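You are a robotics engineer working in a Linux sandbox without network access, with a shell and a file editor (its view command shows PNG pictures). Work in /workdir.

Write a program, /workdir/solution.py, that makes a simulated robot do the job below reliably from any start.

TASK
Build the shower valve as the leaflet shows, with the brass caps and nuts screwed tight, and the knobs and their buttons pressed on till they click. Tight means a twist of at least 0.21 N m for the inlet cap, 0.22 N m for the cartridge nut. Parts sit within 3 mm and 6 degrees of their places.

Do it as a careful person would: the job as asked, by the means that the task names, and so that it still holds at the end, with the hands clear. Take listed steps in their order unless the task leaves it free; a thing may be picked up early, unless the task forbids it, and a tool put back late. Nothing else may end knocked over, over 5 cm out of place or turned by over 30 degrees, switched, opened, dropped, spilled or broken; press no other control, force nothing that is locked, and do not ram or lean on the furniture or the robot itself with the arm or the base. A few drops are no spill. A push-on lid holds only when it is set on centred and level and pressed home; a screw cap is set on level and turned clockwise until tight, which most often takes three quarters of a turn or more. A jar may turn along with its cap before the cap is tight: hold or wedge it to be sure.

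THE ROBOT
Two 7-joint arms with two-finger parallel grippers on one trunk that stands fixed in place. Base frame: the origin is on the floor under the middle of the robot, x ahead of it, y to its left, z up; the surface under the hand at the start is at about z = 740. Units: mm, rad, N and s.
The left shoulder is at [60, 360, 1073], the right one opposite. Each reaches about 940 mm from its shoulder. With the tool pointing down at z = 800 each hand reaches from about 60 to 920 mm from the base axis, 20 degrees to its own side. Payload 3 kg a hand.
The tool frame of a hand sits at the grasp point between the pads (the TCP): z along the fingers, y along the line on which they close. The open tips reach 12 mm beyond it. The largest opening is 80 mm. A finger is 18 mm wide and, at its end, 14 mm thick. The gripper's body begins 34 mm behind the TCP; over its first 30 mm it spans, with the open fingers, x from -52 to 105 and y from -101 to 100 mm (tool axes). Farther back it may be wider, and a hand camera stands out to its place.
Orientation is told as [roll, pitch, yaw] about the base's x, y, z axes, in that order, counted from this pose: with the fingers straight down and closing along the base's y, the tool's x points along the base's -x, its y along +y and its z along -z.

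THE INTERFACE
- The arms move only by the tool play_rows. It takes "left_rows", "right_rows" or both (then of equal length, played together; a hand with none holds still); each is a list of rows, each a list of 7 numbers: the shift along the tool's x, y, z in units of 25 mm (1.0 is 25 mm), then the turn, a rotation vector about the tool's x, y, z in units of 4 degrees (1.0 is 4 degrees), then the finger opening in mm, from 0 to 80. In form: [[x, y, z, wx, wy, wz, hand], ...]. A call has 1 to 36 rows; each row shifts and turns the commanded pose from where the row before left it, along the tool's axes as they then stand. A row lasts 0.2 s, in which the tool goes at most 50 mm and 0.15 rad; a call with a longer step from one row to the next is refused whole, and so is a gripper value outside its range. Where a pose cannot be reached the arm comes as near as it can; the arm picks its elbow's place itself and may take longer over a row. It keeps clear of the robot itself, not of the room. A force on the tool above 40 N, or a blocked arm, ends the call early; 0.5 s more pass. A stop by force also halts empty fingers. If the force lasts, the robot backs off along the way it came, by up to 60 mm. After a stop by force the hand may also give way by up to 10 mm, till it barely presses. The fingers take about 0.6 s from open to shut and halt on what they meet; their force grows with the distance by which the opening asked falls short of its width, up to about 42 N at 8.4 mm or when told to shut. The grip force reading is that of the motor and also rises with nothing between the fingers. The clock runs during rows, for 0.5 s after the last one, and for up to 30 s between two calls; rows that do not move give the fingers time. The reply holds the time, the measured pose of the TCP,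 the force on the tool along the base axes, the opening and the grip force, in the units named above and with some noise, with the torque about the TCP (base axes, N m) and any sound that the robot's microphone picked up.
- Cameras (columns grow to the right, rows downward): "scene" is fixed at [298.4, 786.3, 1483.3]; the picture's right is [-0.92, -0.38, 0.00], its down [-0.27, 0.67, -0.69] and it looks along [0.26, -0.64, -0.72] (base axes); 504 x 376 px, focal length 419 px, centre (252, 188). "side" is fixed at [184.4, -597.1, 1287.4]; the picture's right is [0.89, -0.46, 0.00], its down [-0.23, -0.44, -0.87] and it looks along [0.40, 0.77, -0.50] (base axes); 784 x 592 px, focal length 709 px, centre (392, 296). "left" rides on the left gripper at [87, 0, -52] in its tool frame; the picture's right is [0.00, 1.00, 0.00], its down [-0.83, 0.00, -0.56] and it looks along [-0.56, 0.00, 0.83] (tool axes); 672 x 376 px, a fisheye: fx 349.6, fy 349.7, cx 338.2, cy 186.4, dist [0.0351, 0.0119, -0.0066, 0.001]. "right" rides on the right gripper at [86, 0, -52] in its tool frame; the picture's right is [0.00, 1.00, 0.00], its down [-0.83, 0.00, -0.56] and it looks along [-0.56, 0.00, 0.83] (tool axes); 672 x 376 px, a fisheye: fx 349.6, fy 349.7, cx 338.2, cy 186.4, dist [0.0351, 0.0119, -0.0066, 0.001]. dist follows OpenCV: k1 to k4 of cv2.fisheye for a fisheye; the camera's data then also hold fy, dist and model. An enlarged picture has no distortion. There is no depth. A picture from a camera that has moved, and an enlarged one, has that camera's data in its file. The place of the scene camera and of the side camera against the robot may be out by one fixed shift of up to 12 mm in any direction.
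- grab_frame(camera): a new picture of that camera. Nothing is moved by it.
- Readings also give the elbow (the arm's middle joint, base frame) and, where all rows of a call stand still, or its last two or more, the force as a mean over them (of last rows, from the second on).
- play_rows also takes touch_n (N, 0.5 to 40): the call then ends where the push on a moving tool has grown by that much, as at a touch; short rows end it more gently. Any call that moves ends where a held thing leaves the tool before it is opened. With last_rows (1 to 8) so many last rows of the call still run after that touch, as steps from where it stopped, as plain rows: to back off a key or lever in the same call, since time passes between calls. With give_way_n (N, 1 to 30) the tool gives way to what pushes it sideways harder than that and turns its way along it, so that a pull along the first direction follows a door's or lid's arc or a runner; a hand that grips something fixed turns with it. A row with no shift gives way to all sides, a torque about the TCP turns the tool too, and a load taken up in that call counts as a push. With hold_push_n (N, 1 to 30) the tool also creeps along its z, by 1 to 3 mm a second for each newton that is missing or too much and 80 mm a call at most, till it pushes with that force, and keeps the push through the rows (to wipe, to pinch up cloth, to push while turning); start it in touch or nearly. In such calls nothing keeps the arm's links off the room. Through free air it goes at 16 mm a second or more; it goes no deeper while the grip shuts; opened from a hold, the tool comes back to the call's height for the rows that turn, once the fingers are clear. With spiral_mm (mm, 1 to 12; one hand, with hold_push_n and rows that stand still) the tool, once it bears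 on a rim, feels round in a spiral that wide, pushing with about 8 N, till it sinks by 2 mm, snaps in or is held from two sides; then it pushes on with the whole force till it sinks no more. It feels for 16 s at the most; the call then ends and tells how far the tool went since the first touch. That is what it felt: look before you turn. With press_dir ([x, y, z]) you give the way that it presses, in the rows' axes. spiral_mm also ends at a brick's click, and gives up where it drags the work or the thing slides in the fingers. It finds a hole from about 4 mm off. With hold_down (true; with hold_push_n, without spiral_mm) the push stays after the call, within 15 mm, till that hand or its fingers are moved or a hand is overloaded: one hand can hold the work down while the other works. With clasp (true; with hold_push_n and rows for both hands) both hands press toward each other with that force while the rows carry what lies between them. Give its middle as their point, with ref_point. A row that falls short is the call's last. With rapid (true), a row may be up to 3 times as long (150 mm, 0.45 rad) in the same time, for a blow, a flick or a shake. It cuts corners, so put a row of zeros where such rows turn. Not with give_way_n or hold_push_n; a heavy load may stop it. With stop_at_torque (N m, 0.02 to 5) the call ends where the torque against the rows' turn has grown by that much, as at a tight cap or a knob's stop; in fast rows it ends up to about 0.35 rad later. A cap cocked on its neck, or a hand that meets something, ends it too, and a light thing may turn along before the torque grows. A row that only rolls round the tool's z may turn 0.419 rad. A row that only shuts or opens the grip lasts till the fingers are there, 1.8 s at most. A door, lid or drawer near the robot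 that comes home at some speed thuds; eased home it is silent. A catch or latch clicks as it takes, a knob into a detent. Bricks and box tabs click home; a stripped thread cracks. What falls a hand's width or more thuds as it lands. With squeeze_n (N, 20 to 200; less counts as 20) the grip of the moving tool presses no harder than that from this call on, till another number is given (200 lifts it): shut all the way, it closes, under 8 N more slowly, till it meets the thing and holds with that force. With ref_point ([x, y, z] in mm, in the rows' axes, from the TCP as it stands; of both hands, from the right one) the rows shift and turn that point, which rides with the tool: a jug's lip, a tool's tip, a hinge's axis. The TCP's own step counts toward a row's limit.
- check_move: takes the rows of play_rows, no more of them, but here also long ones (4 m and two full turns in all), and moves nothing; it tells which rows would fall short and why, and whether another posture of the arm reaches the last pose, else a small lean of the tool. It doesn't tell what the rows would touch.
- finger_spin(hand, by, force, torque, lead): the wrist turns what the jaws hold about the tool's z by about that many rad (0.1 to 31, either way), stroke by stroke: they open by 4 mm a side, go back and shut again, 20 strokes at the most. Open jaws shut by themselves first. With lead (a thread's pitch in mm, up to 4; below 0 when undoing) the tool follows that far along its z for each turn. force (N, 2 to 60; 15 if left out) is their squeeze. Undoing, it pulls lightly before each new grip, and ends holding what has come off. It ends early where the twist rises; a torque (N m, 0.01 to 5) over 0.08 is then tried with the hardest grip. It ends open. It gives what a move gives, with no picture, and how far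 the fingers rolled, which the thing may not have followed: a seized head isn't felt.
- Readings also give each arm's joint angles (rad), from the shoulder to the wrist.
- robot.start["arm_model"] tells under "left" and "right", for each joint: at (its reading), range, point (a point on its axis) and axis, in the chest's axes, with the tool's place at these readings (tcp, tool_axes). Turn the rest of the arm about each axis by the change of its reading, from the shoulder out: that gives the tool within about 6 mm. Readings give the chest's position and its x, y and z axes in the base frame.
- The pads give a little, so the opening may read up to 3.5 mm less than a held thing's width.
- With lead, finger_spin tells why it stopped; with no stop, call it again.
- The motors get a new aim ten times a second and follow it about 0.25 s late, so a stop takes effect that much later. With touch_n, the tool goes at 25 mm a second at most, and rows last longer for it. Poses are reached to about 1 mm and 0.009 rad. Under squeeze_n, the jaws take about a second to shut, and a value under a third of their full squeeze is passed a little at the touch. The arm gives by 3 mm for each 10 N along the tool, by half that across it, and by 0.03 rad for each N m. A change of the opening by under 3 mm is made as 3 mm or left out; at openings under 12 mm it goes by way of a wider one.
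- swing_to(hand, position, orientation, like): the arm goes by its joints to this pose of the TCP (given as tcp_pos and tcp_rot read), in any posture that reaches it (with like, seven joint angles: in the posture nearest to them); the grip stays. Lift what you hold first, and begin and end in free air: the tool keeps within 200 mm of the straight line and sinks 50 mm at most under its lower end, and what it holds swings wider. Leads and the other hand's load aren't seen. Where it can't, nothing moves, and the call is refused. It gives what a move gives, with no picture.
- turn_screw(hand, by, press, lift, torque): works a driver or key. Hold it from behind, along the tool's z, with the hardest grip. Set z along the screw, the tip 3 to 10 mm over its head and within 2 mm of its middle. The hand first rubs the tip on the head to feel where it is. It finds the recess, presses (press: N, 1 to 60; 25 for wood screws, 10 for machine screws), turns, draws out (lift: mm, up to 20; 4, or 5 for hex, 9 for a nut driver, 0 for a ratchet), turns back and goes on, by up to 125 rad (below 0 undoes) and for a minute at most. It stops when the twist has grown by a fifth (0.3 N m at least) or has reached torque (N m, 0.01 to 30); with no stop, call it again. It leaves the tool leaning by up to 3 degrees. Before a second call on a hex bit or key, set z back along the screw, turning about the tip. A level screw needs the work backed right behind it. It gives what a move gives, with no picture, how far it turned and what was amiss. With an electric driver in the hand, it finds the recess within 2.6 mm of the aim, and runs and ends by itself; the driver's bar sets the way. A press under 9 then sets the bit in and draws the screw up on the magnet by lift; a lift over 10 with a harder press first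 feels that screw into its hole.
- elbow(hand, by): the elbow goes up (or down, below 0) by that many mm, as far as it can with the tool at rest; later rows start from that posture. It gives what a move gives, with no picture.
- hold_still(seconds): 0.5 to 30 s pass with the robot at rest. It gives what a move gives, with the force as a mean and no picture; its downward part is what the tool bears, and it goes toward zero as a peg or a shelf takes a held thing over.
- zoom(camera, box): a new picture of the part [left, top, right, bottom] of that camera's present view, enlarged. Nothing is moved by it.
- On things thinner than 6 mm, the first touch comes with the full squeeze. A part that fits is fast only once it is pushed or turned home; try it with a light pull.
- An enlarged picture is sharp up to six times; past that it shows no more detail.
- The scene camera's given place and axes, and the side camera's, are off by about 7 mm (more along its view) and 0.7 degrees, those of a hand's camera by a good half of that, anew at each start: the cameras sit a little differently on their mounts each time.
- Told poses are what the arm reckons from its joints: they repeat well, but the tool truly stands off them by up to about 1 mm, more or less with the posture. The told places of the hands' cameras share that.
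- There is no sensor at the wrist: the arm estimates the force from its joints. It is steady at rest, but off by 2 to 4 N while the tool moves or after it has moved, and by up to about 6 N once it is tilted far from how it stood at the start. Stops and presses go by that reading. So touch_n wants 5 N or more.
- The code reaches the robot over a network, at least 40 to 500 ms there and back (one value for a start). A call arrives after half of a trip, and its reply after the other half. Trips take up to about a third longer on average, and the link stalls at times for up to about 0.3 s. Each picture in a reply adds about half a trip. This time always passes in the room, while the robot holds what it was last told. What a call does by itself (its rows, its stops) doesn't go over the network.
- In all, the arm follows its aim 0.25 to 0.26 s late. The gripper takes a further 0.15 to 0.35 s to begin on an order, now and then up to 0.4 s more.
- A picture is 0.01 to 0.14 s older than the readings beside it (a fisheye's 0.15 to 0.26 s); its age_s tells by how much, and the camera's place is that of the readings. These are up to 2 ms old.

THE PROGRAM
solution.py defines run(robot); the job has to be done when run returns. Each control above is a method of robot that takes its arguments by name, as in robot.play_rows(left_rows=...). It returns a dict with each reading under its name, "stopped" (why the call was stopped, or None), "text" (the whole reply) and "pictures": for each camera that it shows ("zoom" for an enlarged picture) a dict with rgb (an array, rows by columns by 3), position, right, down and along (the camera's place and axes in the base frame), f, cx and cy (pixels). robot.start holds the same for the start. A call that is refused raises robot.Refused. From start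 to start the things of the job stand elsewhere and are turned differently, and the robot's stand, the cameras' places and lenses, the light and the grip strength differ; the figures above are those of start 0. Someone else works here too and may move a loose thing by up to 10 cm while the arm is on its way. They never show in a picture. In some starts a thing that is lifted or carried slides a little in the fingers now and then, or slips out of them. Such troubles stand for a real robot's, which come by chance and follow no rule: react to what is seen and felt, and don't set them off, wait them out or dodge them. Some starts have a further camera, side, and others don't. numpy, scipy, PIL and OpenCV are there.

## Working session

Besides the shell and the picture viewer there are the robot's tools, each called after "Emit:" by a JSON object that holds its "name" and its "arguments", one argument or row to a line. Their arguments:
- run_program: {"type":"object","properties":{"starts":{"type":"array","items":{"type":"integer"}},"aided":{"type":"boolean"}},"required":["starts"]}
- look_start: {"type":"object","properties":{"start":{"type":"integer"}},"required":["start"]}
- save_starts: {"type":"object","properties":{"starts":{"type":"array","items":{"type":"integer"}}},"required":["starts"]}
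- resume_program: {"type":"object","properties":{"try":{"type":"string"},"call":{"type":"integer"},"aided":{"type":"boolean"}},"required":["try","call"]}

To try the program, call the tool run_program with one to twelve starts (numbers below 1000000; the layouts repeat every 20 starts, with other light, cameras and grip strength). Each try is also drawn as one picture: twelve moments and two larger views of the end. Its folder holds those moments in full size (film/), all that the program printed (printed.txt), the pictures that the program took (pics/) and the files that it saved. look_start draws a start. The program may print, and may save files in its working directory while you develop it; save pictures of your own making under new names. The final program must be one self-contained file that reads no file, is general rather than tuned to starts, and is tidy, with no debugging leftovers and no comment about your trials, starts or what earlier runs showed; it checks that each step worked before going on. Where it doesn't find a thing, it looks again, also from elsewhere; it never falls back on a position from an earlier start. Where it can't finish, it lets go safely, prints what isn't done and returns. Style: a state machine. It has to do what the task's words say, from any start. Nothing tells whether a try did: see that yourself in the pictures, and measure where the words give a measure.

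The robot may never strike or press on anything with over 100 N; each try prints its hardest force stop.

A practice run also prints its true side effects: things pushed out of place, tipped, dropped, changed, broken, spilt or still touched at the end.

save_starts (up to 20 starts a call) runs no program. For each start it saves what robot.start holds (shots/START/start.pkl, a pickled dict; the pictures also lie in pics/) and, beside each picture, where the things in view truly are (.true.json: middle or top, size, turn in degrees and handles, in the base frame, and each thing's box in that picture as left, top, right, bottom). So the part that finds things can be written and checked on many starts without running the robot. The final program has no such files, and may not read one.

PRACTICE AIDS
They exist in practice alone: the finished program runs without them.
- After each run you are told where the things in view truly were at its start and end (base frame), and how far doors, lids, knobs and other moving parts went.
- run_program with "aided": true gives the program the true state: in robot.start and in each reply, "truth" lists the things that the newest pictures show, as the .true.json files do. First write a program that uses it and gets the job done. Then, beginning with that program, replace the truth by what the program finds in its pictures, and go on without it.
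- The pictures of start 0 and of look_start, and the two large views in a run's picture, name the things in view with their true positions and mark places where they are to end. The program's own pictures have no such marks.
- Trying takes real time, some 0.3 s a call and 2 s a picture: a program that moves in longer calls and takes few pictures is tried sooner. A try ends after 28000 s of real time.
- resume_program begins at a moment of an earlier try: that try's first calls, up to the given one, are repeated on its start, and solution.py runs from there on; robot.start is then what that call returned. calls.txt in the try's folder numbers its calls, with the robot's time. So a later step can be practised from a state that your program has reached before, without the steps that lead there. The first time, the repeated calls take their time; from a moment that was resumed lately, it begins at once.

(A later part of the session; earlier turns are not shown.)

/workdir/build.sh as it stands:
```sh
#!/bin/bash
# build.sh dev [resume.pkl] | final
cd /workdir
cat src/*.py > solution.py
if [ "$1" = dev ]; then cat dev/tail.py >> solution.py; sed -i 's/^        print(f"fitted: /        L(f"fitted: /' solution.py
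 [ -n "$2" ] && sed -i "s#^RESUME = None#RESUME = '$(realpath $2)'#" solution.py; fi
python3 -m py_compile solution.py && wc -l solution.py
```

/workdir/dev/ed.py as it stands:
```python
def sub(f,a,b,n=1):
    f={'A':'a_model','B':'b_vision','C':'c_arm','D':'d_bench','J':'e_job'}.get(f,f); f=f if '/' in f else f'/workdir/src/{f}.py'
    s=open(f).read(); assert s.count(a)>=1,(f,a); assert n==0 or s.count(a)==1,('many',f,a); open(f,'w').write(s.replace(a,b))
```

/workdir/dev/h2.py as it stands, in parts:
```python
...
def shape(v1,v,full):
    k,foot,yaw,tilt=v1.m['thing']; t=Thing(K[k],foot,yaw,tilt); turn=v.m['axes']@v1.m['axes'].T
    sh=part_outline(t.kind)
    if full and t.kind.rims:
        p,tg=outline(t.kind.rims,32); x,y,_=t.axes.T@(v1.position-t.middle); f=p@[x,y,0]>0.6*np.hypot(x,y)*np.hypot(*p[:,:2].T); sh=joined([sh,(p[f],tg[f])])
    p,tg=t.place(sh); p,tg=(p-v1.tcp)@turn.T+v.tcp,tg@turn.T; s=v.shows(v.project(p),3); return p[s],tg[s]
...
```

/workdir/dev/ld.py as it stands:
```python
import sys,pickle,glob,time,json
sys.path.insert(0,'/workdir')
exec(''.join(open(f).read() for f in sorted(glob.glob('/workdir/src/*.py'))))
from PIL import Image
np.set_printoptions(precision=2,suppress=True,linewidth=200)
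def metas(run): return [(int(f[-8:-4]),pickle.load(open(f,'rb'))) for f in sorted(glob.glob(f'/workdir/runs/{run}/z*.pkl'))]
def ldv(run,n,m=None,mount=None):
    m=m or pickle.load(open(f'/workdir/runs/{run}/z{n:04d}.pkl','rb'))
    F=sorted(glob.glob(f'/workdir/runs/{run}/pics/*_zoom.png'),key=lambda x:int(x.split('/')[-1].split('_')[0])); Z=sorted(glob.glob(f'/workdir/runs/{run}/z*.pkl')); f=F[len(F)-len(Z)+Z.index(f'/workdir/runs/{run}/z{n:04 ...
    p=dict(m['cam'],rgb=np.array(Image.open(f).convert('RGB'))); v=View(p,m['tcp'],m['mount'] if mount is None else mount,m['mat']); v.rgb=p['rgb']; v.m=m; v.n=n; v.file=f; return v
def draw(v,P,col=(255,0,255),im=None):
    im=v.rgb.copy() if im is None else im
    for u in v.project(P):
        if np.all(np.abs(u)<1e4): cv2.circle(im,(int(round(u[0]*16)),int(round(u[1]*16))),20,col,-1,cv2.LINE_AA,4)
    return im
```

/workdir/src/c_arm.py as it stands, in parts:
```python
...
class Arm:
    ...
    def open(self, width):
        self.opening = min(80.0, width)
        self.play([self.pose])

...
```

```bash
cd /workdir; sed -n 1,350p src/e_job.py
```

```text
# ---------------------------------------------------------------- the job

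AREA = Grid((190, -720), (980, 760), 2.0)
STATIONS = [(290, 540), (450, 540), (610, 540), (760, 540), (760, 320), (610, 320), (450, 320), (290, 320),
            (290, 100), (450, 100), (610, 100), (750, 100)]     # of the left hand; the right one's are opposite
SURVEY_HEIGHT = 1060.0
LEAN_UP, LEAN_DOWN = 0.9, -0.58                                 # the hand's steepest pitches at the table
LEANS = (0.0, 0.26, -0.26, 0.55, LEAN_DOWN, LEAN_UP)
SAG = 15.0                                                      # how much lower a part may hang once it has slid
LEAD = 1.5                                                      # of the threads
TRIES = 14                                                      # setbacks that one step may have


class State(Enum):
    SURVEY = auto()
    CALIBRATE = auto()
    CHOOSE = auto()
    SEARCH_NEAR = auto()
    SEARCH_VALVE = auto()
    SEARCH_ALL = auto()
    EXAMINE = auto()
    SIGHT = auto()
    PICK = auto()
    RESCUE = auto()
    SET_ASIDE = auto()
    CARRY = auto()
    INSERT = auto()
    PRESS = auto()
    SCREW = auto()
    CHECK = auto()
    RETAKE = auto()
    RECOVER = auto()
    FINISH = auto()
    DONE = auto()


def off_table(pose):
    """A pose, raised if need be so that the finger tips clear the table."""
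    return pose.at_height(max(pose.position[2], TABLE + 1.5 + TIP * np.cos(pose.pitch) + 9 * abs(np.sin(pose.pitch))))


def by_its_ends(thing, yaw):
    return thing.tilt == LYING and abs(np.sin(yaw - thing.yaw)) > 0.7


def grasp_pose(thing, yaw, pitch):
    kind = thing.kind
    pads = thing.foot + [0, 0, kind.grip_at + 5] if thing.tilt == UPRIGHT else thing.middle
    if by_its_ends(thing, yaw):
        pads = pads + (kind.height / 2 - kind.middle) * thing.axes[:, 2]
    return off_table(Pose.placing(np.array([0, 0, TIP - 5]), pads, yaw, pitch))


def gaze_pose(point, yaw, pitch=0.0):
    return Pose.placing(GAZE, point, yaw, pitch)


def gaze_point(thing, yaw):
    """Where to look so that a thing is wholly in the picture."""
    return thing.middle + (50 if thing.kind is PLATE else 25 * (thing.tilt == LYING)) * Pose(thing.foot, yaw).axes[:, 0]


def grip_width(thing, yaw):
    if thing.tilt == LYING:
        return thing.kind.height if by_its_ends(thing, yaw) else 2 * thing.kind.radius
    return thing.kind.grip_width


def jaw_gap(thing, yaw):
    return min(80.0, grip_width(thing, yaw) + 14)


def rights(thing, yaw, pitch):
    """Whether swinging the hand from this grasp to its other steepest pitch turns a tipped thing towards upright."""
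    if thing.tilt == LYING:
        return pitch == {1: LEAN_UP, -1: LEAN_DOWN}.get(round(np.cos(yaw - thing.yaw)))
    return thing.tilt == INVERTED and pitch in (LEAN_UP, LEAN_DOWN)


class Job:
    """The state machine. Each state is a method that does its work and returns the next state."""

    def __init__(self, robot):
        self.arms = [Arm(robot, "left"), Arm(robot, "right")]
        self.bench = Bench()
        self.views = {}         # of the first survey, for each arm
        self.suspects = []      # what may be a part that was not found standing upright
        self.thing = None       # the part that is being fetched, as it stood when it was taken
        self.grasp = None
        self.begin_step()

    def begin_step(self):
        self.seat = None        # where the part has to go, as the working arm saw it
        self.taken = False      # the part has been lifted and not put down again
        self.entered = False    # it has gone into its seat
        self.tight = False
        self.foot = None        # the height at which it was last felt on its seat
        self.in_hand = None     # the grip's width and the part's place in the picture when it was taken
        self.lost_at = None     # where it was last known to be
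        self.backdrop = None    # an arm and its picture of the valve before the part was brought
        self.ruled_out = []     # what was taken for it, and turned out to be something else
        self.failed_grasps = []
        self.slides = 0
        self.retakes = 0
        self.setbacks = 0

    def run(self):
        state = State.SURVEY
        while state is not State.DONE:
            try:
                state = getattr(self, state.name.lower())()
            except (Setback, self.arm.robot.Refused) as trouble:
                print(f"{state.name}: {trouble}")
                self.setbacks += 1
                if state is State.FINISH:
                    break
                state = State.RECOVER if self.setbacks <= TRIES + 3 else State.FINISH
        for kind, port in LEAFLET[len(self.bench.fitted):]:
            print(f"not done: {kind.name} on {port}")

    @property
    def kind(self):
        return LEAFLET[len(self.bench.fitted)][0]

    @property
    def port(self):
        return LEAFLET[len(self.bench.fitted)][1]

    @property
    def hold(self):
        """The middle of the held part in tool axes."""
        return self.grasp.axes.T @ (self.thing.middle - self.grasp.position)

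    @property
    def holding(self):
        return self.taken and self.arm.opening == 0 and self.arm.width > 5

    def grips(self, thing, yaw):
        """Whether the grip is as wide as it has to be round a thing."""
        return -4.5 - 6 * (thing.tilt != UPRIGHT) < self.arm.width - grip_width(thing, yaw) < 1.5

    def foot_height(self):
        return self.arm.measured.position[2] - self.tcp_height(0)

    def tcp_height(self, foot):
        return TABLE + foot + self.kind.middle + self.hold[2]

    def missing(self):
        """The kinds that are still needed and whose place is not known."""
        kinds = [kind for kind, _ in LEAFLET[len(self.bench.fitted):]]
        for thing in self.bench.loose + [self.thing] * self.taken:
            kinds.remove(thing.kind)
        return kinds

    def arms_by_nearness(self, place):
        """The arms, first the one that is handier for a place."""
        return sorted(self.arms, key=lambda arm: np.linalg.norm(arm.shoulder - place) - 150 * (arm is self.arm))

    def use(self, arm):
        """Makes an arm the working one and gets the other out of its way."""
        if arm is not self.arm:
            self.seat = None
        for other in self.arms:
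            if other is not arm and other.pose is not other.home:
                self.arm = other
                other.rise()
                other.swing(other.home)
        self.arm = arm
        if arm.pose is arm.home:
            arm.swing(arm.ready)

    # -------- finding things

    def overlook(self, arm, places):
        """Wide pictures from those of the places that the arm reaches."""
        self.use(arm)
        views = []
        for place in places:
            pose = Pose(np.array([*place, SURVEY_HEIGHT]), 0.0)
            if arm.reaches(*arm.way_to(pose)):
                arm.travel(pose, rest=2)
                views.append(arm.look_wide())
        return views

    def overlook_all(self):
        return {arm: self.overlook(arm, [(x, y * arm.sign) for x, y in STATIONS]) for arm in self.arms}

    def survey(self):
        self.views = self.overlook_all()
        for arm, views in self.views.items():
            arm.mat = mat_colour(views)
            for view in views:
                view.mat = arm.mat
        if not self.bench.survey_valve(sum(self.views.values(), []), AREA):
            raise Setback("the valve is not to be seen")
        return State.CALIBRATE

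    def calibrate(self):
        """Each camera looks at the valve from all sides, which tells how it sits on its mount."""
        bench, found = self.bench, []
        for arm in reversed(self.arms):
            self.use(arm)
            point = bench.valve + turn_z(bench.valve_yaw) @ [-15, 35 * arm.sign, 35]
            views = list(self.views[arm])
            for turn, yaw in enumerate(np.linspace(*arm.yaw_range(point), 7)):
                pose = gaze_pose(point, yaw).raised(90 * (turn % 3 == 1))
                if arm.reaches(*arm.way_to(pose)):
                    arm.travel(pose, rest=2)
                    views.append(arm.look(point, 70))
            arm.mount, valve, yaw, share = calibrate(views, bench.valve, bench.valve_yaw)
            if share < 0.3:
                raise Setback(f"the {arm.side} camera's pictures do not fit the valve")
            found.append([*valve, yaw])
        bench.valve, bench.valve_yaw = np.mean(found, axis=0)[:3], np.mean(found, axis=0)[3]
        views, self.views = sum(self.views.values(), []), {}
        bench.survey_table(views, AREA)
        bench.survey_parts(views, AREA, self.missing())
        self.suspects = bench.suspects(views, AREA, self.missing())
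        return State.CHOOSE

    def take_stock(self, views):
        """Looks for the parts afresh in some wide pictures. One at a new place counts only once it is examined."""
        bench, known = self.bench, self.bench.loose
        if views:
            bench.forget(views)
            bench.survey_parts(views, AREA, self.missing(), self.ruled_out)
            moved = [thing for thing in bench.loose if thing.kind is not PLATE and not thing.resembles(known)]
            bench.loose = [thing for thing in bench.loose if thing not in moved]
            self.suspects = moved + bench.suspects(views, AREA, self.missing(), self.ruled_out)

    def search_near(self):
        """Looks for the part round the place where it last was."""
        place, self.lost_at = self.lost_at, None
        stations = [(np.clip(place[0] + ahead, 270, 750), place[1] + aside)
                    for ahead, aside in ((-130, 0), (-40, 60), (50, 0), (-40, -60))]
        self.take_stock(self.overlook(self.arms_by_nearness(place)[0], stations))
        return State.CHOOSE

    def overview(self):
        """A wide picture of the valve round the present port, always taken from the same place."""
        arm = self.arm
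        arm.opening = 80.0
        self.hover(self.bench.port(self.port, 160) + [0, 55 * arm.sign, 0], self.bench.valve_yaw - arm.sign * np.pi / 2)
        return arm.look_wide()

    def pinches(self, arm, cover):
        """(cost, pose, opening) of the ways to take whatever covers some places, each as deep as the valve allows."""
        kind, middle = self.kind, cover.mean(axis=0)
        low, high = arm.yaw_range(middle)
        yaws = self.bench.valve_yaw + np.arange(-24, 25) * np.pi / 12
        for yaw, aside in product(yaws[(yaws > low) & (yaws < high)], (0, -4, 4, -8, 8)):
            near, far = np.percentile(cover @ turn_z(yaw), (2, 98), axis=0)
            width = np.clip(far[1] - near[1], min(kind.height, 2 * kind.radius), 64)
            level = Pose(turn_z(yaw) @ ((near + far) / 2 + [aside, 0, TIP]), yaw)
            failures = sum(abs(failed.yaw - yaw) < 0.4 for _, failed in self.failed_grasps)
            for lift in range(-18, int(kind.middle), 3):
                pose = off_table(level.raised(lift))
                if all(self.bench.clearance(pose, width + extra) > 2.5 for extra in (-3, 16)):
                    if arm.leeway(pose, pose.at_height(TRAVEL)) > 6:
                        yield max(lift, -9) + abs(aside) / 2 + width / 4 + 6 * failures, pose, width + 16
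                    break

    def plan_rescue(self, arm, cover):
        """Settles on a pinch with which an arm takes whatever covers some places; False if there is none."""
        options = list(self.pinches(arm, cover))
        if options:
            self.use(arm)
            _, self.grasp, arm.opening = min(options, key=lambda option: option[0])
        return bool(options)

    def search_valve(self):
        """Looks whether the part has come to lie on the valve."""
        if self.backdrop is not None:
            arm, before = self.backdrop
            self.use(arm)
            cover = self.bench.intruder(before, self.overview(), self.kind)
            if cover is not None and self.plan_rescue(arm, cover):
                return State.RESCUE
        return State.SEARCH_ALL

    def search_all(self):
        self.take_stock(sum(self.overlook_all().values(), []))
        self.ruled_out, self.setbacks = [], self.setbacks + 3
        return State.CHOOSE

    def examine(self):
        """Takes a close look at the next suspect."""
        guess = self.suspects.pop(0)
        if guess.kind in self.missing() and self.bench.has_room(guess):
            for arm in self.arms_by_nearness(guess.foot):
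                for yaw in np.mean(arm.yaw_range(guess.foot)) + np.array([0.8, -0.8, 2.3, -2.3]) * arm.sign:
                    point = guess.middle + 25 * Pose(guess.middle, yaw).axes[:, 0]
                    if self.lookout(arm, point, yaw):
                        self.use(arm)
                        self.hover(point, yaw)
                        thing = recognise(arm.look(guess.middle, guess.kind.height / 2 + 28), guess)
                        if thing and self.bench.has_room(thing):
                            self.bench.loose.append(thing)
                        else:
                            self.ruled_out.append(guess)
                        return State.CHOOSE
        return State.CHOOSE

    def lookout(self, arm, point, yaw):
        """The pose with the least lean from which an arm can look down on a point; None if there is none."""
        poses = (gaze_pose(point, yaw, pitch) for pitch in (0.0, 0.26, -0.26, 0.52))
        return next((pose for pose in poses
                     if arm.leeway(pose, pose.at_height(TRAVEL)) > 3 and self.bench.clearance(pose, 80) > 10), None)

    def hover(self, point, yaw):
        pose = self.lookout(self.arm, point, yaw)
        if pose is None:
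            raise Setback("the place cannot be looked at")
        self.arm.travel(pose, rest=2)

    # -------- planning

    def seat_yaw(self, arm):
        """A screwed part starts with the wrist wound back; all else is held across the valve."""
        if self.kind.fixing is Fixing.SCREWED:
            return arm.yaw_range(self.bench.port(self.port))[1]
        return self.bench.valve_yaw - arm.sign * np.pi / 2

    def serves(self, arm):
        """Whether an arm can fit the present part."""
        seat, yaw = self.bench.port(self.port, self.kind.seat), self.seat_yaw(arm)
        poses = gaze_pose(seat + [0, 0, 30], yaw), Pose(seat + [0, 0, TIP + self.kind.grip_at], yaw)
        return arm.leeway(*poses) > 8

    def advances(self, thing, arm, pose):
        """Whether a grasp gets a thing to its seat or nearer upright, rather than only to a better spot."""
        if thing.tilt == UPRIGHT:
            return pose.pitch == 0 and self.serves(arm)
        return rights(thing, pose.yaw, pose.pitch)

    def awkwardness(self, thing, arm, pose):
        """The cost of having the hand round a thing in this pose; infinite where it cannot be."""
        leeway = arm.leeway(pose, pose.raised(100), pose.at_height(TRAVEL))
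        if leeway < 6 or not self.bench.spares(arm, pose):
            return np.inf
        gap = self.bench.clearance(pose, jaw_gap(thing, pose.yaw), thing)
        failures = sum(other is arm and failed.pitch == pose.pitch and abs(failed.yaw - pose.yaw) < 0.6
                       for other, failed in self.failed_grasps)
        strain = max(0, 100 - leeway) / 50 + 4 * arm.lean(pose)[1]
        return max(0, 14 - gap) ** 2 / 6 + strain + 3 * failures if gap > 2.5 else np.inf

    def grasps(self, thing, detours=True):
```

```bash
cd /workdir; sed -n 351,700p src/e_job.py
```

```text
        """(cost, arm, pose) of the ways to take a thing; without detours, only those that advance the job."""
        period = np.pi if thing.kind is PLATE else np.pi / 2 if thing.tilt == LYING else np.pi / 12
        yaws = thing.yaw + (np.pi / 2 if thing.kind is PLATE else 0) + period * np.arange(-48, 49)
        for arm in self.arms:
            low, high = arm.yaw_range(thing.foot)
            for pitch in LEANS:
                for yaw in yaws[(yaws > low) & (yaws < high)]:
                    pose = grasp_pose(thing, yaw, pitch)
                    detour = 0 if self.advances(thing, arm, pose) else 10 + 8 * abs(pitch)
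                    cost = self.awkwardness(thing, arm, pose) if detours or not detour else np.inf
                    if cost < np.inf and self.lookout(arm, gaze_point(thing, yaw), yaw):
                        yield cost + detour, arm, pose

    def goes_to_seat(self):
        """Whether the chosen grasp is the one with which the present part is fitted."""
        thing = self.thing
        return thing.kind is self.kind and thing.tilt == UPRIGHT and self.advances(thing, self.arm, self.grasp)

    def plan_grasp(self, things, near):
        """Settles on an arm, one of the things and a grasp, the nearer to a point the better; False if there is none."""
        options = [(cost + 0.2 * abs(pose.yaw - self.seat_yaw(arm)) + 0.3 * (arm is not self.arm)
                    + np.linalg.norm(thing.foot - near) / 150 + np.linalg.norm(arm.shoulder - near) / 200, arm, thing, pose)
                   for thing in things for cost, arm, pose in self.grasps(thing)]
        for _, arm, thing, pose in sorted(options, key=lambda option: option[0])[:30]:
            self.use(arm)
            if arm.reaches(*arm.way_to(pose)):
                self.thing, self.grasp = thing, pose
                return True
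        return False

    def choose(self):
        """Goes for the next part, or first for a neighbour that is in the hand's way."""
        bench = self.bench
        if len(bench.fitted) == len(LEAFLET) or self.setbacks > TRIES:
            return State.FINISH
        if self.suspects:
            return State.EXAMINE
        if self.missing() and self.lost_at is not None:
            return State.SEARCH_NEAR
        if self.kind in self.missing():
            return State.SEARCH_VALVE
        things = [thing for thing in bench.loose if thing.kind is self.kind]
        if self.plan_grasp(things, bench.port(self.port)):
            return State.SIGHT if self.goes_to_seat() and self.seat is None else State.PICK
        if any(self.plan_grasp([other], other.foot) for thing in things for other in bench.neighbours(thing)):
            return State.PICK
        bench.loose.remove(things[0])
        cover = on_table(things[0].hull(), things[0].middle[2] - TABLE)
        if self.kind is not PLATE and any(self.plan_rescue(arm, cover) for arm in self.arms_by_nearness(things[0].foot)):
            return State.RESCUE
        raise Setback(f"no hand can get at the {self.kind.name}")

    # -------- fetching a part

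    def seat_outline(self, view):
        """The edges that tell where the present part has to go."""
        bench, kind = self.bench, self.kind
        if kind in (RED_BUTTON, BLUE_BUTTON):
            return placed(part_outline(BLACK_KNOB), bench.port(self.port, BLACK_KNOB.seat))
        if kind in (PLATE, STOP_RING, BLACK_KNOB, CHROME_KNOB):
            names = ("TEMP", "FLOW") if kind is PLATE else (self.port,)
            return joined([placed(outline(SLEEVE.circles[:2]), bench.port(name, SLEEVE.seat)) for name in names])
        bare = [name for name in LABEL_HALF if all(port != name for _, port in bench.fitted)]
        return placed(valve_edges(view, bench.valve, bench.valve_yaw, bare), bench.valve, bench.valve_yaw)

    def sight(self):
        """Looks at the seat with the hand turned as it will be when it fits the part."""
        arm, kind = self.arm, self.kind
        seat, yaw = self.bench.port(self.port, kind.seat), self.seat_yaw(arm)
        self.backdrop = self.backdrop or (arm, self.overview())
        arm.opening = 80.0
        self.hover(seat + (40 * Pose(seat, yaw).axes[:, 0] if kind is PLATE else 0), yaw)
        view = arm.look(seat, 32 if kind.seat > 75 else 62)
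        shift, share = match(view, self.seat_outline(view), 3)
        if share < 0.3:
            raise Setback(f"the seat of the {kind.name} is not to be seen")
        self.seat = seat + shift
        return State.PICK

    def held_state(self):
        """The width of the grip and how far down the camera's picture the held part shows, in mm; NaN if it does not."""
        arm = self.arm
        turn = arm.measured_axes @ self.grasp.axes.T
        points, tangents = self.thing.place(part_outline(self.kind))
        points, tangents = (points - self.grasp.position) @ turn.T + arm.measured.position, tangents @ turn.T
        view = arm.look(points.mean(axis=0), self.kind.radius + 14)
        shown, shifts = view.shows(view.project(points)), level_shifts(6, 0.2)
        shift, fit = best_shift(view, points[shown], tangents[shown], shifts[abs(shifts[:, 0]) < 1.1] @ view.axes.T, 0.2)
        return np.array([arm.width, shift @ view.axes[:, 1] if fit > 0.25 else np.nan])

    def inspect(self):
        """Takes a close look at the chosen part and fits the grasp to how it really stands."""
        arm, expected, kind = self.arm, self.thing, self.thing.kind
        self.hover(gaze_point(expected, self.grasp.yaw), self.grasp.yaw)
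        thing = recognise(arm.look(expected.middle, 130 if kind is PLATE else kind.height / 2 + 28), expected)
        self.bench.loose.remove(expected)
        self.lost_at = expected.foot
        if thing is None:
            self.ruled_out.append(expected)
            raise Setback(f"the {kind.name} is not where it was")
        self.thing, self.grasp = thing, grasp_pose(thing, self.grasp.yaw + thing.yaw - expected.yaw, self.grasp.pitch)
        if thing.tilt != expected.tilt or abs(thing.yaw - expected.yaw) > 0.5 or np.isinf(
                self.awkwardness(thing, arm, self.grasp)):
            self.bench.loose.append(thing)
            raise Setback(f"the {kind.name} has to be taken in another way")

    def pick(self):
        arm, kind = self.arm, self.thing.kind
        arm.opening = jaw_gap(self.thing, self.grasp.yaw)
        self.failed_grasps.append((arm, self.grasp))
        self.inspect()
        thing, planned = self.thing, self.grasp
        arm.move(planned.at_height(arm.pose.position[2]), planned.raised(70))
        if arm.feel_down(planned.position[2], 0, step=4):
            raise Setback(f"the hand met something on its way to the {kind.name}")
        arm.shut()
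        if not self.grips(thing, planned.yaw):
            arm.open(jaw_gap(thing, planned.yaw))
            raise Setback(f"the fingers did not find the {kind.name}")
        self.failed_grasps, self.ruled_out = [], []
        self.taken, self.grasp, across = True, replace(planned, position=arm.measured.position), planned.axes[:, 1]
        thing.foot = thing.foot + across * (across @ (self.grasp.position - planned.position))
        if not self.goes_to_seat():
            return State.SET_ASIDE
        self.in_hand = self.held_state()
        return State.CARRY

    def rescue(self):
        """Takes the part off the valve or out of a tight place, to put it where it can be seen and taken well."""
        arm, kind = self.arm, self.kind
        self.failed_grasps.append((arm, self.grasp))
        self.lost_at = self.grasp.position
        arm.travel(self.grasp.at_height(TRAVEL))
        arm.feel_down(self.grasp.position[2], 0)
        arm.shut(24)
        if arm.width < min(kind.height, kind.grip_width) - 4:
            arm.open(kind.grip_width)
            raise Setback(f"the fingers did not find the {kind.name}")
        self.taken, self.grasp, self.ruled_out = True, arm.measured, []
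        self.thing = Thing(kind, self.grasp.position - [0, 0, TIP + SAG])
        return State.SET_ASIDE

    def way_with_part(self, goal):
        """A way for the held part, round other things if it can and no higher over them than is safe."""
        arm = self.arm
        vias = (replace(goal, position=on_table(place, 50))
                for place in self.bench.bypasses(arm.pose.position, goal.position, self.thing.kind.radius + 15))
        via = next((via for via in vias if arm.leeway(via) > 10), goal)
        way = [arm.pose] + arm.path(arm.way_across(arm.pose, via)[1:] + arm.way_across(via, goal)[1:], 22.0, 0.13)
        load = (np.vstack([self.thing.hull(), self.thing.foot]) - self.grasp.position) @ self.grasp.axes
        return self.bench.skim(arm, way, load, 75 if self.missing() else 11) + [goal]

    def bring(self, way):
        self.arm.move(*way, step=42.0, turn=0.135, rest=2)

    def lay_down(self, spot, yaw):
        """The pose that puts the held part on a spot, turned towards upright if it can be, and how it then stands."""
        thing, pitch = self.thing, self.grasp.pitch
        after = Thing(thing.kind, spot, thing.yaw + yaw - self.grasp.yaw, thing.tilt)
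        if rights(thing, self.grasp.yaw, pitch):
            after = Thing(thing.kind, spot, yaw + np.pi * (pitch == LEAN_DOWN), thing.tilt - LYING)
            pitch = LEAN_UP + LEAN_DOWN - pitch
        return off_table(Pose.placing(self.hold, after.middle, yaw, pitch)), after

    def places_aside(self):
        """(pose, thing) for the places where the held part can be put down and well be taken again."""
        arm, kind = self.arm, self.thing.kind
        halfway = (arm.pose.position + self.bench.port(self.port)) / 2
        for spot in self.bench.free_spots(halfway, 135 if kind is PLATE else kind.radius + 45):
            options = [self.lay_down(spot, yaw) for yaw in np.linspace(*arm.yaw_range(spot), 13)]
            costs = [self.awkwardness(after, arm, pose) + 0.4 * abs(pose.yaw - arm.pose.yaw) for pose, after in options]
            for cost, (pose, after) in sorted(zip(costs, options), key=lambda option: option[0])[:3]:
                if cost < 5 and arm.leeway(*arm.path(arm.way_across(arm.pose, pose)[1:], 80.0, 0.3)) > 3:
                    if any(cost < 5 for cost, _, _ in self.grasps(after, detours=False)):
                        yield pose, after
                        break

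    def set_aside(self):
        """Puts the held part on a free spot, or else back where it stood; the plate belongs on its blocks."""
        arm = self.arm
        back = [(self.grasp, self.thing)] * int(self.thing.foot[2] < TABLE + 20)
        for pose, after in chain(back * (self.thing.kind is PLATE), islice(self.places_aside(), 20), back):
            way = self.way_with_part(pose.raised(16))
            if arm.reaches(*way[3::4], pose, pose.at_height(TRAVEL)):
                break
        else:
            raise Setback("there is no free spot on the table")
        self.bring(way)
        arm.feel_down(pose.position[2], SAG + 8)
        arm.open(max(arm.width, grip_width(after, pose.yaw)) + 18)
        self.taken, self.setbacks = False, self.setbacks + 0.25
        self.failed_grasps += [(arm, pose)] * (after is self.thing)
        self.bench.loose.append(after)
        arm.rise()
        return State.CHOOSE

    # -------- fitting it

    def carry(self):
        above = Pose.placing(self.hold, self.seat, self.seat_yaw(self.arm))
        self.bring(self.way_with_part(above.at_height(self.tcp_height(self.bench.stack_top(self.port) + 6))))
        steady = np.abs(self.held_state() - self.in_hand) < (1.5, 0.9)
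        if not steady[0] or not steady[1] and self.slides < 3:
            self.slides, self.grasp = self.slides + 1, self.grasp.raised(SAG)
            raise Setback(f"the {self.kind.name} has slid in the fingers")
        return State.INSERT

    def insert(self):
        """Lowers the part, and feels round for its seat if it lands on a rim."""
        arm, kind = self.arm, self.kind
        arm.feel_down(self.tcp_height(kind.seat), 3)
        for width in (3, 5):
            centred = np.hypot(*(arm.measured.position + arm.measured_axes @ self.hold - self.seat)[:2]) < 4
            if self.foot_height() > kind.entered and centred and self.grips(self.thing, 0):
                arm.spiral(width, 10)
                arm.feel_down(self.tcp_height(kind.seat), 3)
        if self.foot_height() > kind.entered:
            raise Setback(f"the {kind.name} does not go in")
        self.entered = True
        if kind.fixing is Fixing.LAID and self.foot_height() < kind.seat + 1.5:
            return State.CHECK
        return State.SCREW if kind.fixing is Fixing.SCREWED else State.PRESS

    def is_home(self, foot):
        fixed = {Fixing.CLICKED: "snap" in self.arm.sounds or "click" in self.arm.sounds, Fixing.SCREWED: self.tight}
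        return fixed.get(self.kind.fixing, True) and abs(foot - self.kind.seat) < 1.8

    def press(self):
        """Twisting keeps a round part from jamming in its bore; a knob or a button goes on straight."""
        kind = self.kind
        twist = 0.0 if kind.fixing is Fixing.CLICKED or kind is PLATE else 0.3
        for force in (10,) if kind.fixing is Fixing.LAID else (14, 24, 30, 30, 30):
            self.arm.push(force, twist)
            if not self.holding or force == 30 and self.is_home(self.foot_height()):
                break
        return State.CHECK

    def wind_back(self, yaw, squeeze):
        """Lets go of a screwed part, turns back and takes it anew."""
        arm, kind = self.arm, self.kind
        held_at = arm.measured.at_height(max(arm.measured.position[2], self.tcp_height(kind.seat))).position
        arm.release(kind.grip_width + 9)
        arm.roll(arm.pose.yaw - yaw, 0.41)
        arm.move(replace(arm.pose, position=arm.pose.position + (held_at - arm.measured.position) * [0.6, 0.6, 1]))
        arm.open(kind.grip_width + 2)
        arm.shut(squeeze)

    def tighten(self):
        """Turns on slowly with the hardest grip; returns whether the part held against the twist that is asked."""
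        arm = self.arm
        low, high = arm.yaw_range(self.seat)
        for twist, angle in ((0.25, 0.5), (0.38, 0.8), (0.25, 0.4)):
            self.wind_back((low + high) / 2, 200)
            stop = arm.roll(angle, 0.04, LEAD, stop_at_torque=twist)
            if twist < 0.3 and "torque" not in (stop or ""):
                return False
        return True

    def screw(self):
        arm = self.arm
        low, high = arm.yaw_range(self.seat)
        if self.tight:      # yet not home: it is cocked, and is undone first
            self.tight = False
            self.wind_back(low, 200)
            arm.roll(low - high, 0.2, LEAD, stop_at_torque=0.8)
        arm.roll(arm.pose.yaw - low, 0.2, hold_push_n=7, stop_at_torque=0.3)
        for stroke in range(8):
            self.wind_back(high, 24)
            stop = arm.roll(high - low, 0.3, LEAD, stop_at_torque=0.25)
            if (stop or stroke >= 3) and self.tighten():
                self.tight = True
                return State.CHECK
        raise Setback(f"the {self.kind.name} does not get tight")

    def check(self):
        """Lets go and feels for the part's top; a part that is pressed on gets more force till it is home."""
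        arm, kind = self.arm, self.kind
        top = TABLE + kind.seat + kind.height + TIP
        start = top + 12 + max(0.0, self.foot_height() - kind.seat)
        arm.release(kind.grip_width + 9)
        arm.move(arm.pose.at_height(start), step=15)
        arm.move(Pose(np.array([*self.seat[:2], start]), arm.pose.yaw if self.entered else self.seat_yaw(arm)))
        arm.open(kind.straddle)
        pressed = self.entered and kind.fixing in (Fixing.PRESSED, Fixing.CLICKED)
        for force in (TOUCH, 20, 30, 38) if pressed else (TOUCH, 12):
            arm.feel_down(top, 5 + 0.4 * force, force)
            self.foot = arm.measured.position[2] - top + kind.seat
            if self.is_home(self.foot) or self.foot < kind.seat - 1.8:
                break
        arm.rise()
        if self.is_home(self.foot):
            print(f"fitted: {kind.name} on {self.port}")
            self.bench.fitted.append((kind, self.port))
            arm.sounds = ""
            self.begin_step()
            return State.CHOOSE
        if not kind.seat < self.foot < kind.entered or self.retakes == 3:
            self.taken, self.entered, self.tight, self.retakes = False, False, False, 0
            self.lost_at = self.seat if self.foot < kind.seat else None
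            raise Setback(f"the {kind.name} is not on its seat")
        print(f"the {kind.name} is not home yet, {self.foot - kind.seat:.1f} mm over its seat")
        self.retakes += 1
        return State.RETAKE

    def retake(self):
        """Takes hold again of a part that is in its seat without being home."""
        arm, kind = self.arm, self.kind
        self.thing = Thing(kind, on_table(self.seat, self.foot), self.bench.valve_yaw)
        self.grasp = grasp_pose(self.thing, self.seat_yaw(arm), 0.0)
        self.entered, arm.opening = True, jaw_gap(self.thing, self.grasp.yaw)
        arm.travel(self.grasp.raised(kind.height + 4))
        if arm.feel_down(self.grasp.position[2], 0):
            raise Setback(f"the hand met something beside the {kind.name}")
        arm.open(kind.grip_width + 2)
        arm.shut()
        if not self.grips(self.thing, 0):
            raise Setback(f"the fingers did not find the {kind.name} on its seat")
        return State.INSERT

    # -------- setbacks and the end

    def recover(self):
        arm = self.arm
        if self.holding and not self.entered:
            self.seat = None
            return State.SET_ASIDE
        if self.taken and self.thing.kind is self.kind and self.seat is not None:
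            if np.hypot(*(arm.measured.position - self.seat)[:2]) < 40:
                return State.CHECK
        if self.taken:
            self.taken, self.lost_at = False, arm.measured.position
        arm.rise()
        return State.SURVEY if self.bench.table is None else State.CHOOSE

    def finish(self):
        arm = self.arm
        if self.holding:
            arm.feel_down(TABLE + TIP + 2, 0)
            arm.release(arm.width + 9)
        arm.rise()
        arm.move(arm.pose.at_height(SURVEY_HEIGHT))
        return State.DONE


def run(robot):
    Job(robot).run()
```

```bash
cd /workdir; cat dev/b1.py; cat dev/ed.py; cat dev/ev.sh; cat dev/sum.sh; cat dev/tail.py; ls dev; nproc
```

```text
from p1 import *
ims=[]
for run in sys.argv[1:]:
    V=[ldv(run,n,m) for n,m in metas(run) if m['state']=='survey']; cal=pickle.load(open(sorted(glob.glob(f'/workdir/runs/{run}/s0*.pkl'))[0],'rb'))
    for v in V: mo,ma=cal[8][v.m['side']=='right']; v.mat=ma; v.remount(mo)
    b=Bench(); b.valve=cal[1]; b.survey_table(V,AREA); mat=mosaic(V,'mat',AREA,0,unseen=0.5); im=np.dstack([(mat*255).astype(np.uint8)]*3)
    if b.board:
        f,k,h=b.board; s=np.array([-k[1],k[0]]); P=[((f+a*h*s-AREA.low)/2)[::-1].astype(int) for a in (1,-1)]; cv2.line(im,tuple(map(int,P[0])),tuple(map(int,P[1])),(255,0,0),2)
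    print(run,b.board); ims.append(im[::-1,::-1])
Image.fromarray(np.vstack(ims)).save('o.png')
def sub(f,a,b,n=1):
    f={'A':'a_model','B':'b_vision','C':'c_arm','D':'d_bench','J':'e_job'}.get(f,f); f=f if '/' in f else f'/workdir/src/{f}.py'
    s=open(f).read(); assert s.count(a)>=1,(f,a); assert n==0 or s.count(a)==1,('many',f,a); open(f,'w').write(s.replace(a,b))
#!/bin/bash
# ev.sh RUN... : the events of runs, without the steps that went smoothly
for r in "$@"; do echo "=== $r"; grep "DROP\|PRINT\|rescue at\|^SEARCH\|^RESCUE\|^EXAMINE\|^RETAKE\|^SET_ASIDE" /workdir/runs/$r/log.txt | grep -v "not done\|practice drop\|is not on its seat\|PRINT fitted" | sed 's/array(//g; s/  */ /g; s/\([0-9]\.[0-9]\)[0-9]*/\1/g; s/PRINT //; s/has to be taken in another way/OTHERWAY/; s/the //g; s/; commanded.*//' | awk '/^(SEARCH_|RESCUE |EXAMINE |RETAKE |SET_ASIDE )/{sub("SEARCH_","",$1); printf "%s@%s ", tolower($1), $4; next} /DROP/{print ""} {printf "%s | ", substr($0,1,120)}'; echo; grep -o "the [a-z]* [a-z ]* leant on[^']*" /workdir/runs/$r/log.txt | sort | uniq -c | head -3; done
#!/bin/bash
grep -v "zoom\|^  [0-9]* t=\|^CHOOSE\|^PICK\|^ALIGN\|^INSERT\|^CHECK\|^PRESS\|^SCREW" /workdir/runs/$1/log.txt | sed 's/array(//g; s/  */ /g; s/\([0-9]\.[0-9][0-9]\)[0-9]*/\1/g' | cut -c1-${2:-170}


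# ======== dev logging (not part of the final program)
import time as _time, pickle as _pickle, builtins as _b, traceback as _tb
np.set_printoptions(precision=2, suppress=True, linewidth=220)
_LOG = open("log.txt", "w", buffering=1)
def L(*a): _b.print(*a, file=_LOG)
def print(*a):
    L("PRINT", *a)
    if not str(a[0]).startswith("not done"): _b.print(f"[{_P.n}]", *(str(x)[:150] for x in a))
class _P:
    n = 0; clock = 0; job = None; truth = []
class _Proxy:
    def __init__(s, r): s._r = r; s.start = r.start; s.Refused = r.Refused
    def __getattr__(s, name):
        f = getattr(s._r, name)
        def g(**k):
            _P.n += 1
            r = f(**k); _P.clock = r.get("clock", _P.clock); _P.last = r
            if name == "check_move":
                if "fall short" in r["text"]: L(f"  {_P.n} check_move short", r["text"][:150])
            elif name == "zoom":
                _P.truth = r.get("truth", []); a = _P.job.arm
                L(f"  {_P.n} zoom {k['box']} tcp={a.measured.position} cmd-meas={a.pose.position - a.measured.position}")
            else:
                h = k.get("hand") or ("left" if "left_rows" in k else "right")
                o = {a: b for a, b in k.items() if not a.endswith("_rows") and a not in ("like", "hand")}
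                extra = [l for l in r["text"].split("\n") if (not l.startswith(("left", "right", "chest", "clock")) or "out of reach" in l) and "topped" not in l and "stops so far" not in l]
                L(f"  {_P.n} t={r['clock']} {name[:5]} {h[0]} n={len(k.get(h + '_rows', []))} {o} p={r[h + '_tcp_pos']} r={r[h + '_tcp_rot']} F={r[h + '_wrist_force']} Tz={r[h + '_ft_torque'][2]} w={r[h + '_grip_width']} g={r[h + '_grasp_force']} q={[round(x, 1) for x in r[h + '_joint angles']]}", (r["stopped"] or "").replace("the force on the tool changed by as much as was asked", "TOUCH").split("; the comm")[0].replace("stopped in ", "")[:170], extra or "")
            return r
        return g
def _near(name, p):
    T = [t for t in _P.truth if t["name"] == name]
    if not T: return None
    t = min(T, key=lambda t: np.hypot(t["centre"][0] - p[0], t["centre"][1] - p[1]))
    return np.array(t["centre"]) - p, t["tilt"], t["yaw"], t["foot_top_z"]
def _wrap(name, show):
    f = globals()[name]
    def g(*a, **k):
        r = f(*a, **k); L("   ", name, *show(r, *a)); return r
    globals()[name] = g
_wrap("calibrate", lambda r, v, *a: (len(v), r[0][:3], r[0][3:] * 1000, r[1], r[2] * 1000, r[3]))
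_wrap("match", lambda r, *a: r)
_wrap("recognise", lambda r, v, e, *a: (e.kind.name, r and (r.foot, round(r.yaw, 2), round(r.tilt, 1)), "truth-found", _near(e.kind.name, (r or e).middle)))
_held = Job.held_state
def _h(s):
    r = _held(s); c = s.arm.measured.position + s.arm.measured_axes @ s.grasp.axes.T @ (s.thing.middle - s.grasp.position)
    L("    held", s.kind.name, r, "truth-exp", _near(s.kind.name, c)); return r
Job.held_state = _h
_zoom = Arm.zoom
def _z(s, box):
    v = _zoom(s, box)
    _pickle.dump(dict(tcp=s.measured.position, side=s.side, mount=s.mount, mat=s.mat, truth=_P.truth, state=_P.state, step=len(_P.job.bench.fitted), thing=_P.job.thing and (_P.job.thing.kind.name, _P.job.thing.foot, _P.job.thing.yaw, _P.job.thing.tilt), axes=s.measured_axes, cam={k: x for k, x in _P.last["pictures"]["zoom"].items() if k != "rgb"}), open(f"z{_P.n:04d}.pkl", "wb"))
    return v
Arm.zoom = _z
def _state(name):
    f = getattr(Job, name)
    def g(s):
        _P.state = name; L(name.upper(), len(s.bench.fitted), "call", _P.n); t = _time.process_time()
        _pickle.dump((name, s.bench.valve, s.bench.valve_yaw, s.bench.board, s.bench.table, s.bench.rest and (s.bench.rest.foot, s.bench.rest.yaw), [(x.kind.name, x.foot, x.yaw, x.tilt) for x in s.bench.loose], len(s.bench.fitted), [(a.mount, a.mat) for a in s.arms], s.lost_at), open(f"s{_P.n:04d}.pkl", "wb")) if name == "choose" else None
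        r = f(s)
        if name in ("calibrate", "search_near", "search_all"): L("    loose", "missing", [k.name for k in s.missing()], [(x.kind.name[:9], x.foot[:2].round()) for x in s.bench.loose])
        if name == "choose" and r in (State.PICK, State.SIGHT): L("    ", s.thing.kind.name, s.arm.side, s.thing.foot, "yaw %.2f pitch %.2f" % (s.grasp.yaw, s.grasp.pitch), "gap %.0f" % s.bench.clearance(s.grasp, jaw_gap(s.thing, s.grasp.yaw), s.thing), "cpu %.1f" % (_time.process_time() - t))
        if name in ("calibrate", "search_near", "search_all") and s.suspects: L("    suspects", [(x.kind.name[:9], x.foot[:2].round()) for x in s.suspects])
        if name == "search_valve" and r is State.RESCUE: L("    rescue at", (s.grasp.position - [0, 0, TIP] - s.bench.port(s.port)), "yaw %.2f opening %.0f" % (s.grasp.yaw, s.arm.opening), "truth-found", _near(s.kind.name, s.grasp.position - [0, 0, TIP]))
        return r
    setattr(Job, name, g)
for _s in State:
    if _s is not State.DONE: _state(_s.name.lower())
RESUME = None
def run(robot):
    px = _Proxy(robot)
    if RESUME:
        _lens = _pickle.load(open(RESUME.rsplit("/", 1)[0] + "/lens.pkl", "rb"))
        px.start = dict(robot.start, pictures=_lens)
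    _pickle.dump({h: {k: v for k, v in px.start["pictures"][h].items() if k != "rgb"} for h in ("left", "right")}, open("lens.pkl", "wb"))
    job = _P.job = Job(px)
    if RESUME:
        K = {k.name: k for k, _ in LEAFLET}; K["other"] = CHECK_VALVE; b = job.bench
        _, b.valve, b.valve_yaw, b.board, b.table, rest, loose, n, cal, job.lost_at = _pickle.load(open(RESUME, "rb"))
        b.rest = rest and Thing(PLATE, *rest); b.loose = [Thing(K[k], *x) if k != PLATE.name else b.rest for k, *x in loose]; b.fitted = list(LEAFLET[:n])
        for a, (m, c) in zip(job.arms, cal): a.mount, a.mat = m, c
        job.survey = lambda: (job.arms[0].rise(), job.arms[1].rise(), State.CHOOSE)[2]
    job.run()
    _b.print("fitted", len(job.bench.fitted), "calls", _P.n, "clock", _P.clock)
a1.txt
a2.txt
a3.txt
a4.txt
b1.py
ba1.npy
ba1.py
ba2.py
ds.py
e1.py
e2.py
e3.py
e3cut.py
e4.py
e5.py
e6.py
e7.py
ed.py
ev.sh
exp.sh
f1.py
f2.py
f3.py
f4.py
f5.py
f6.py
fing.py
geo.py
h1.py
h2.py
h3.py
h4.py
h5.py
last.sh
ld.py
lg.sh
lib0.py
mont.py
o.png
o1.png
p1.py
p5.py
prof.py
q1.py
r1.py
r2.py
r3.py
r4.py
r5.py
r6.py
s1.py
s2.py
s3.py
s4.py
sh1.py
slides.py
src_v1
src_v2
src_v3
src_v4
src_v5
src_v6
src_v7
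sum.sh
tail.py
v1.py
v2.py
v3.py
v4.py
v5.py
x1.py
x2.py
x3.py
x4.py
x5.py
x6.py
x7.py
2
```

```bash
cd /workdir/dev; python3 - <<'E'
from ed import sub
sub('D',"np.ones((1, 80), np.uint8))","np.ones((1, 30), np.uint8))")
E
cd ..; ./build.sh dev; cd dev; cat p1.py | head -20; timeout 560 python3 b1.py 047_start61 048_start64 047_start60 047_start62 047_start63 048_start65 048_start66 048_start67; python3 -c "
from PIL import Image
import numpy as np
a=np.array(Image.open('o.png')); h=a.shape[0]//2
Image.fromarray(np.hstack([a[:h],a[h:]])).save('o.png')"
```

```text
1857 solution.py
from ld import *
K={k.name:k for k,_ in LEAFLET}
def bench(f):
    b=Bench(); _, b.valve, b.valve_yaw, b.board, b.table, rest, loose, n, cal, _ = pickle.load(open(f,'rb'))
    b.rest = rest and Thing(PLATE,*rest); b.loose=[Thing(K[k],*x) for k,*x in loose]; b.fitted=list(LEAFLET[:n]); return b,n
if __name__=='__main__':
  R=[]
  for run in sys.argv[1:]:
    seen=set()
    for f in sorted(glob.glob(f'/workdir/runs/{run}/s0*.pkl')):
        b,n=bench(f)
        if n in seen or n>=18 or n==12: continue
        seen.add(n); k,port=LEAFLET[n]; seat=b.port(port); T=[t for t in b.loose if t.kind is k]
        if not T: continue
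        t=min(T,key=lambda t:np.linalg.norm(t.foot-seat)); b.loose.remove(t); t0=time.time()
        via=b.bypasses(t.foot,seat,k.radius+15)[0]; dt=time.time()-t0; W=[t.foot,*np.reshape(via,(-1,3)),seat]; L=V=O=0
        for p,q in zip(W,W[1:]):
            P=np.linspace(p,q,200); l=np.linalg.norm(q-p); on=(np.abs((P-b.valve)@turn_z(b.valve_yaw))[:,:2]<np.array([45,137])+k.radius).all(1)
            L+=l; V+=l*on.mean(); O+=l*((b.gaps(P)<k.radius+5)&~on).mean()
        R.append((V-45-k.radius,O,L,np.linalg.norm(t.foot-seat),dt))
047_start61 (array([742., 106.]), array([0.97, 0.23]), np.float64(239.0))
048_start64 (array([664.,  16.]), array([ 1.  , -0.01]), np.float64(225.0))
047_start60 (array([892.,  95.]), array([0.99, 0.11]), np.float64(228.0))
047_start62 (array([854., -87.]), array([1.  , 0.06]), np.float64(228.0))
047_start63 (array([792., 133.]), array([ 0.99, -0.12]), np.float64(234.0))
048_start65 (array([810., 123.]), array([ 1.  , -0.06]), np.float64(228.0))
048_start66 (array([754., -21.]), array([1.  , 0.03]), np.float64(226.0))
048_start67 (array([738., 198.]), array([1.  , 0.03]), np.float64(227.0))
```

View /workdir/dev/o.png

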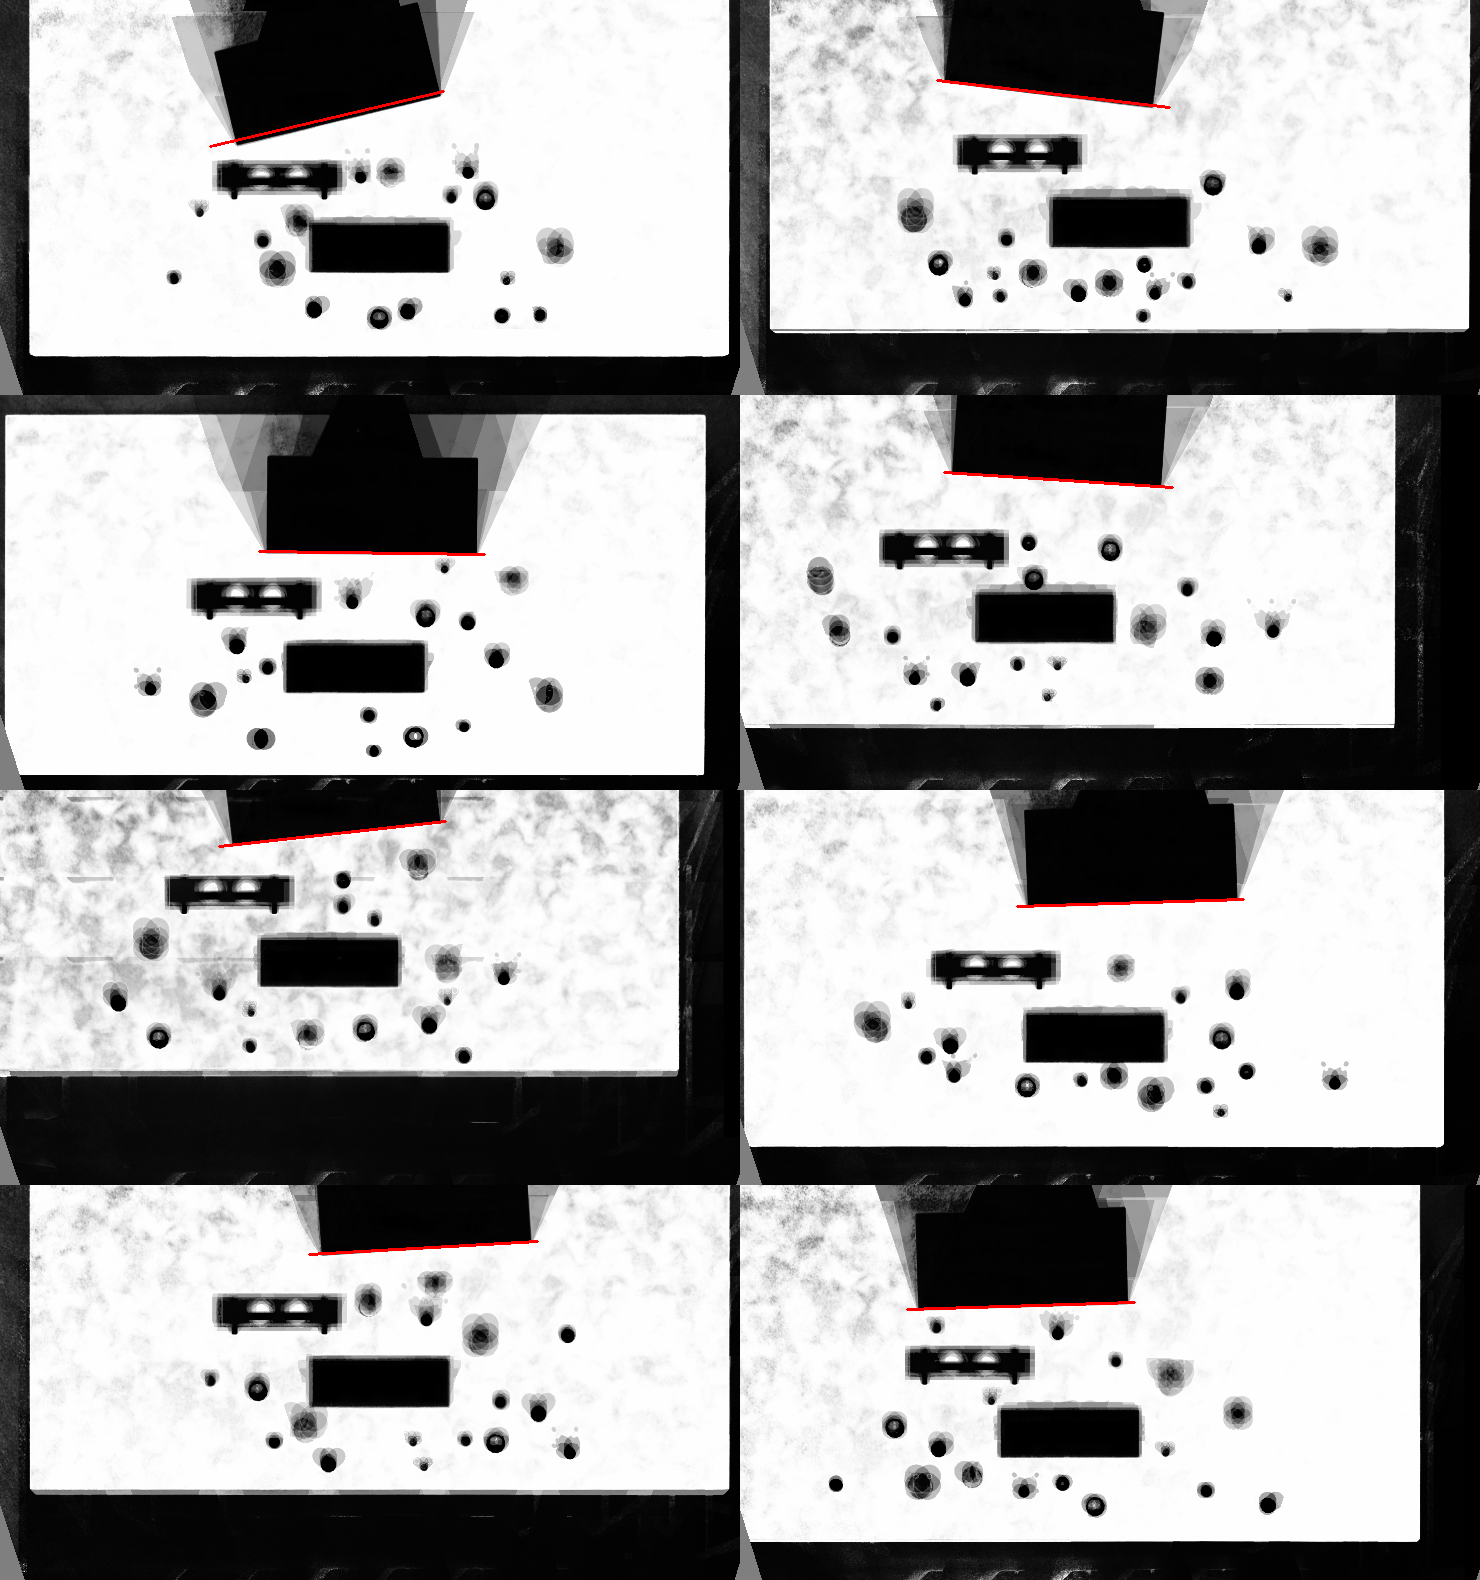

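```bash
cd /workdir; cp -r src dev/src_v8; ./build.sh dev
```

```text
1857 solution.py
```

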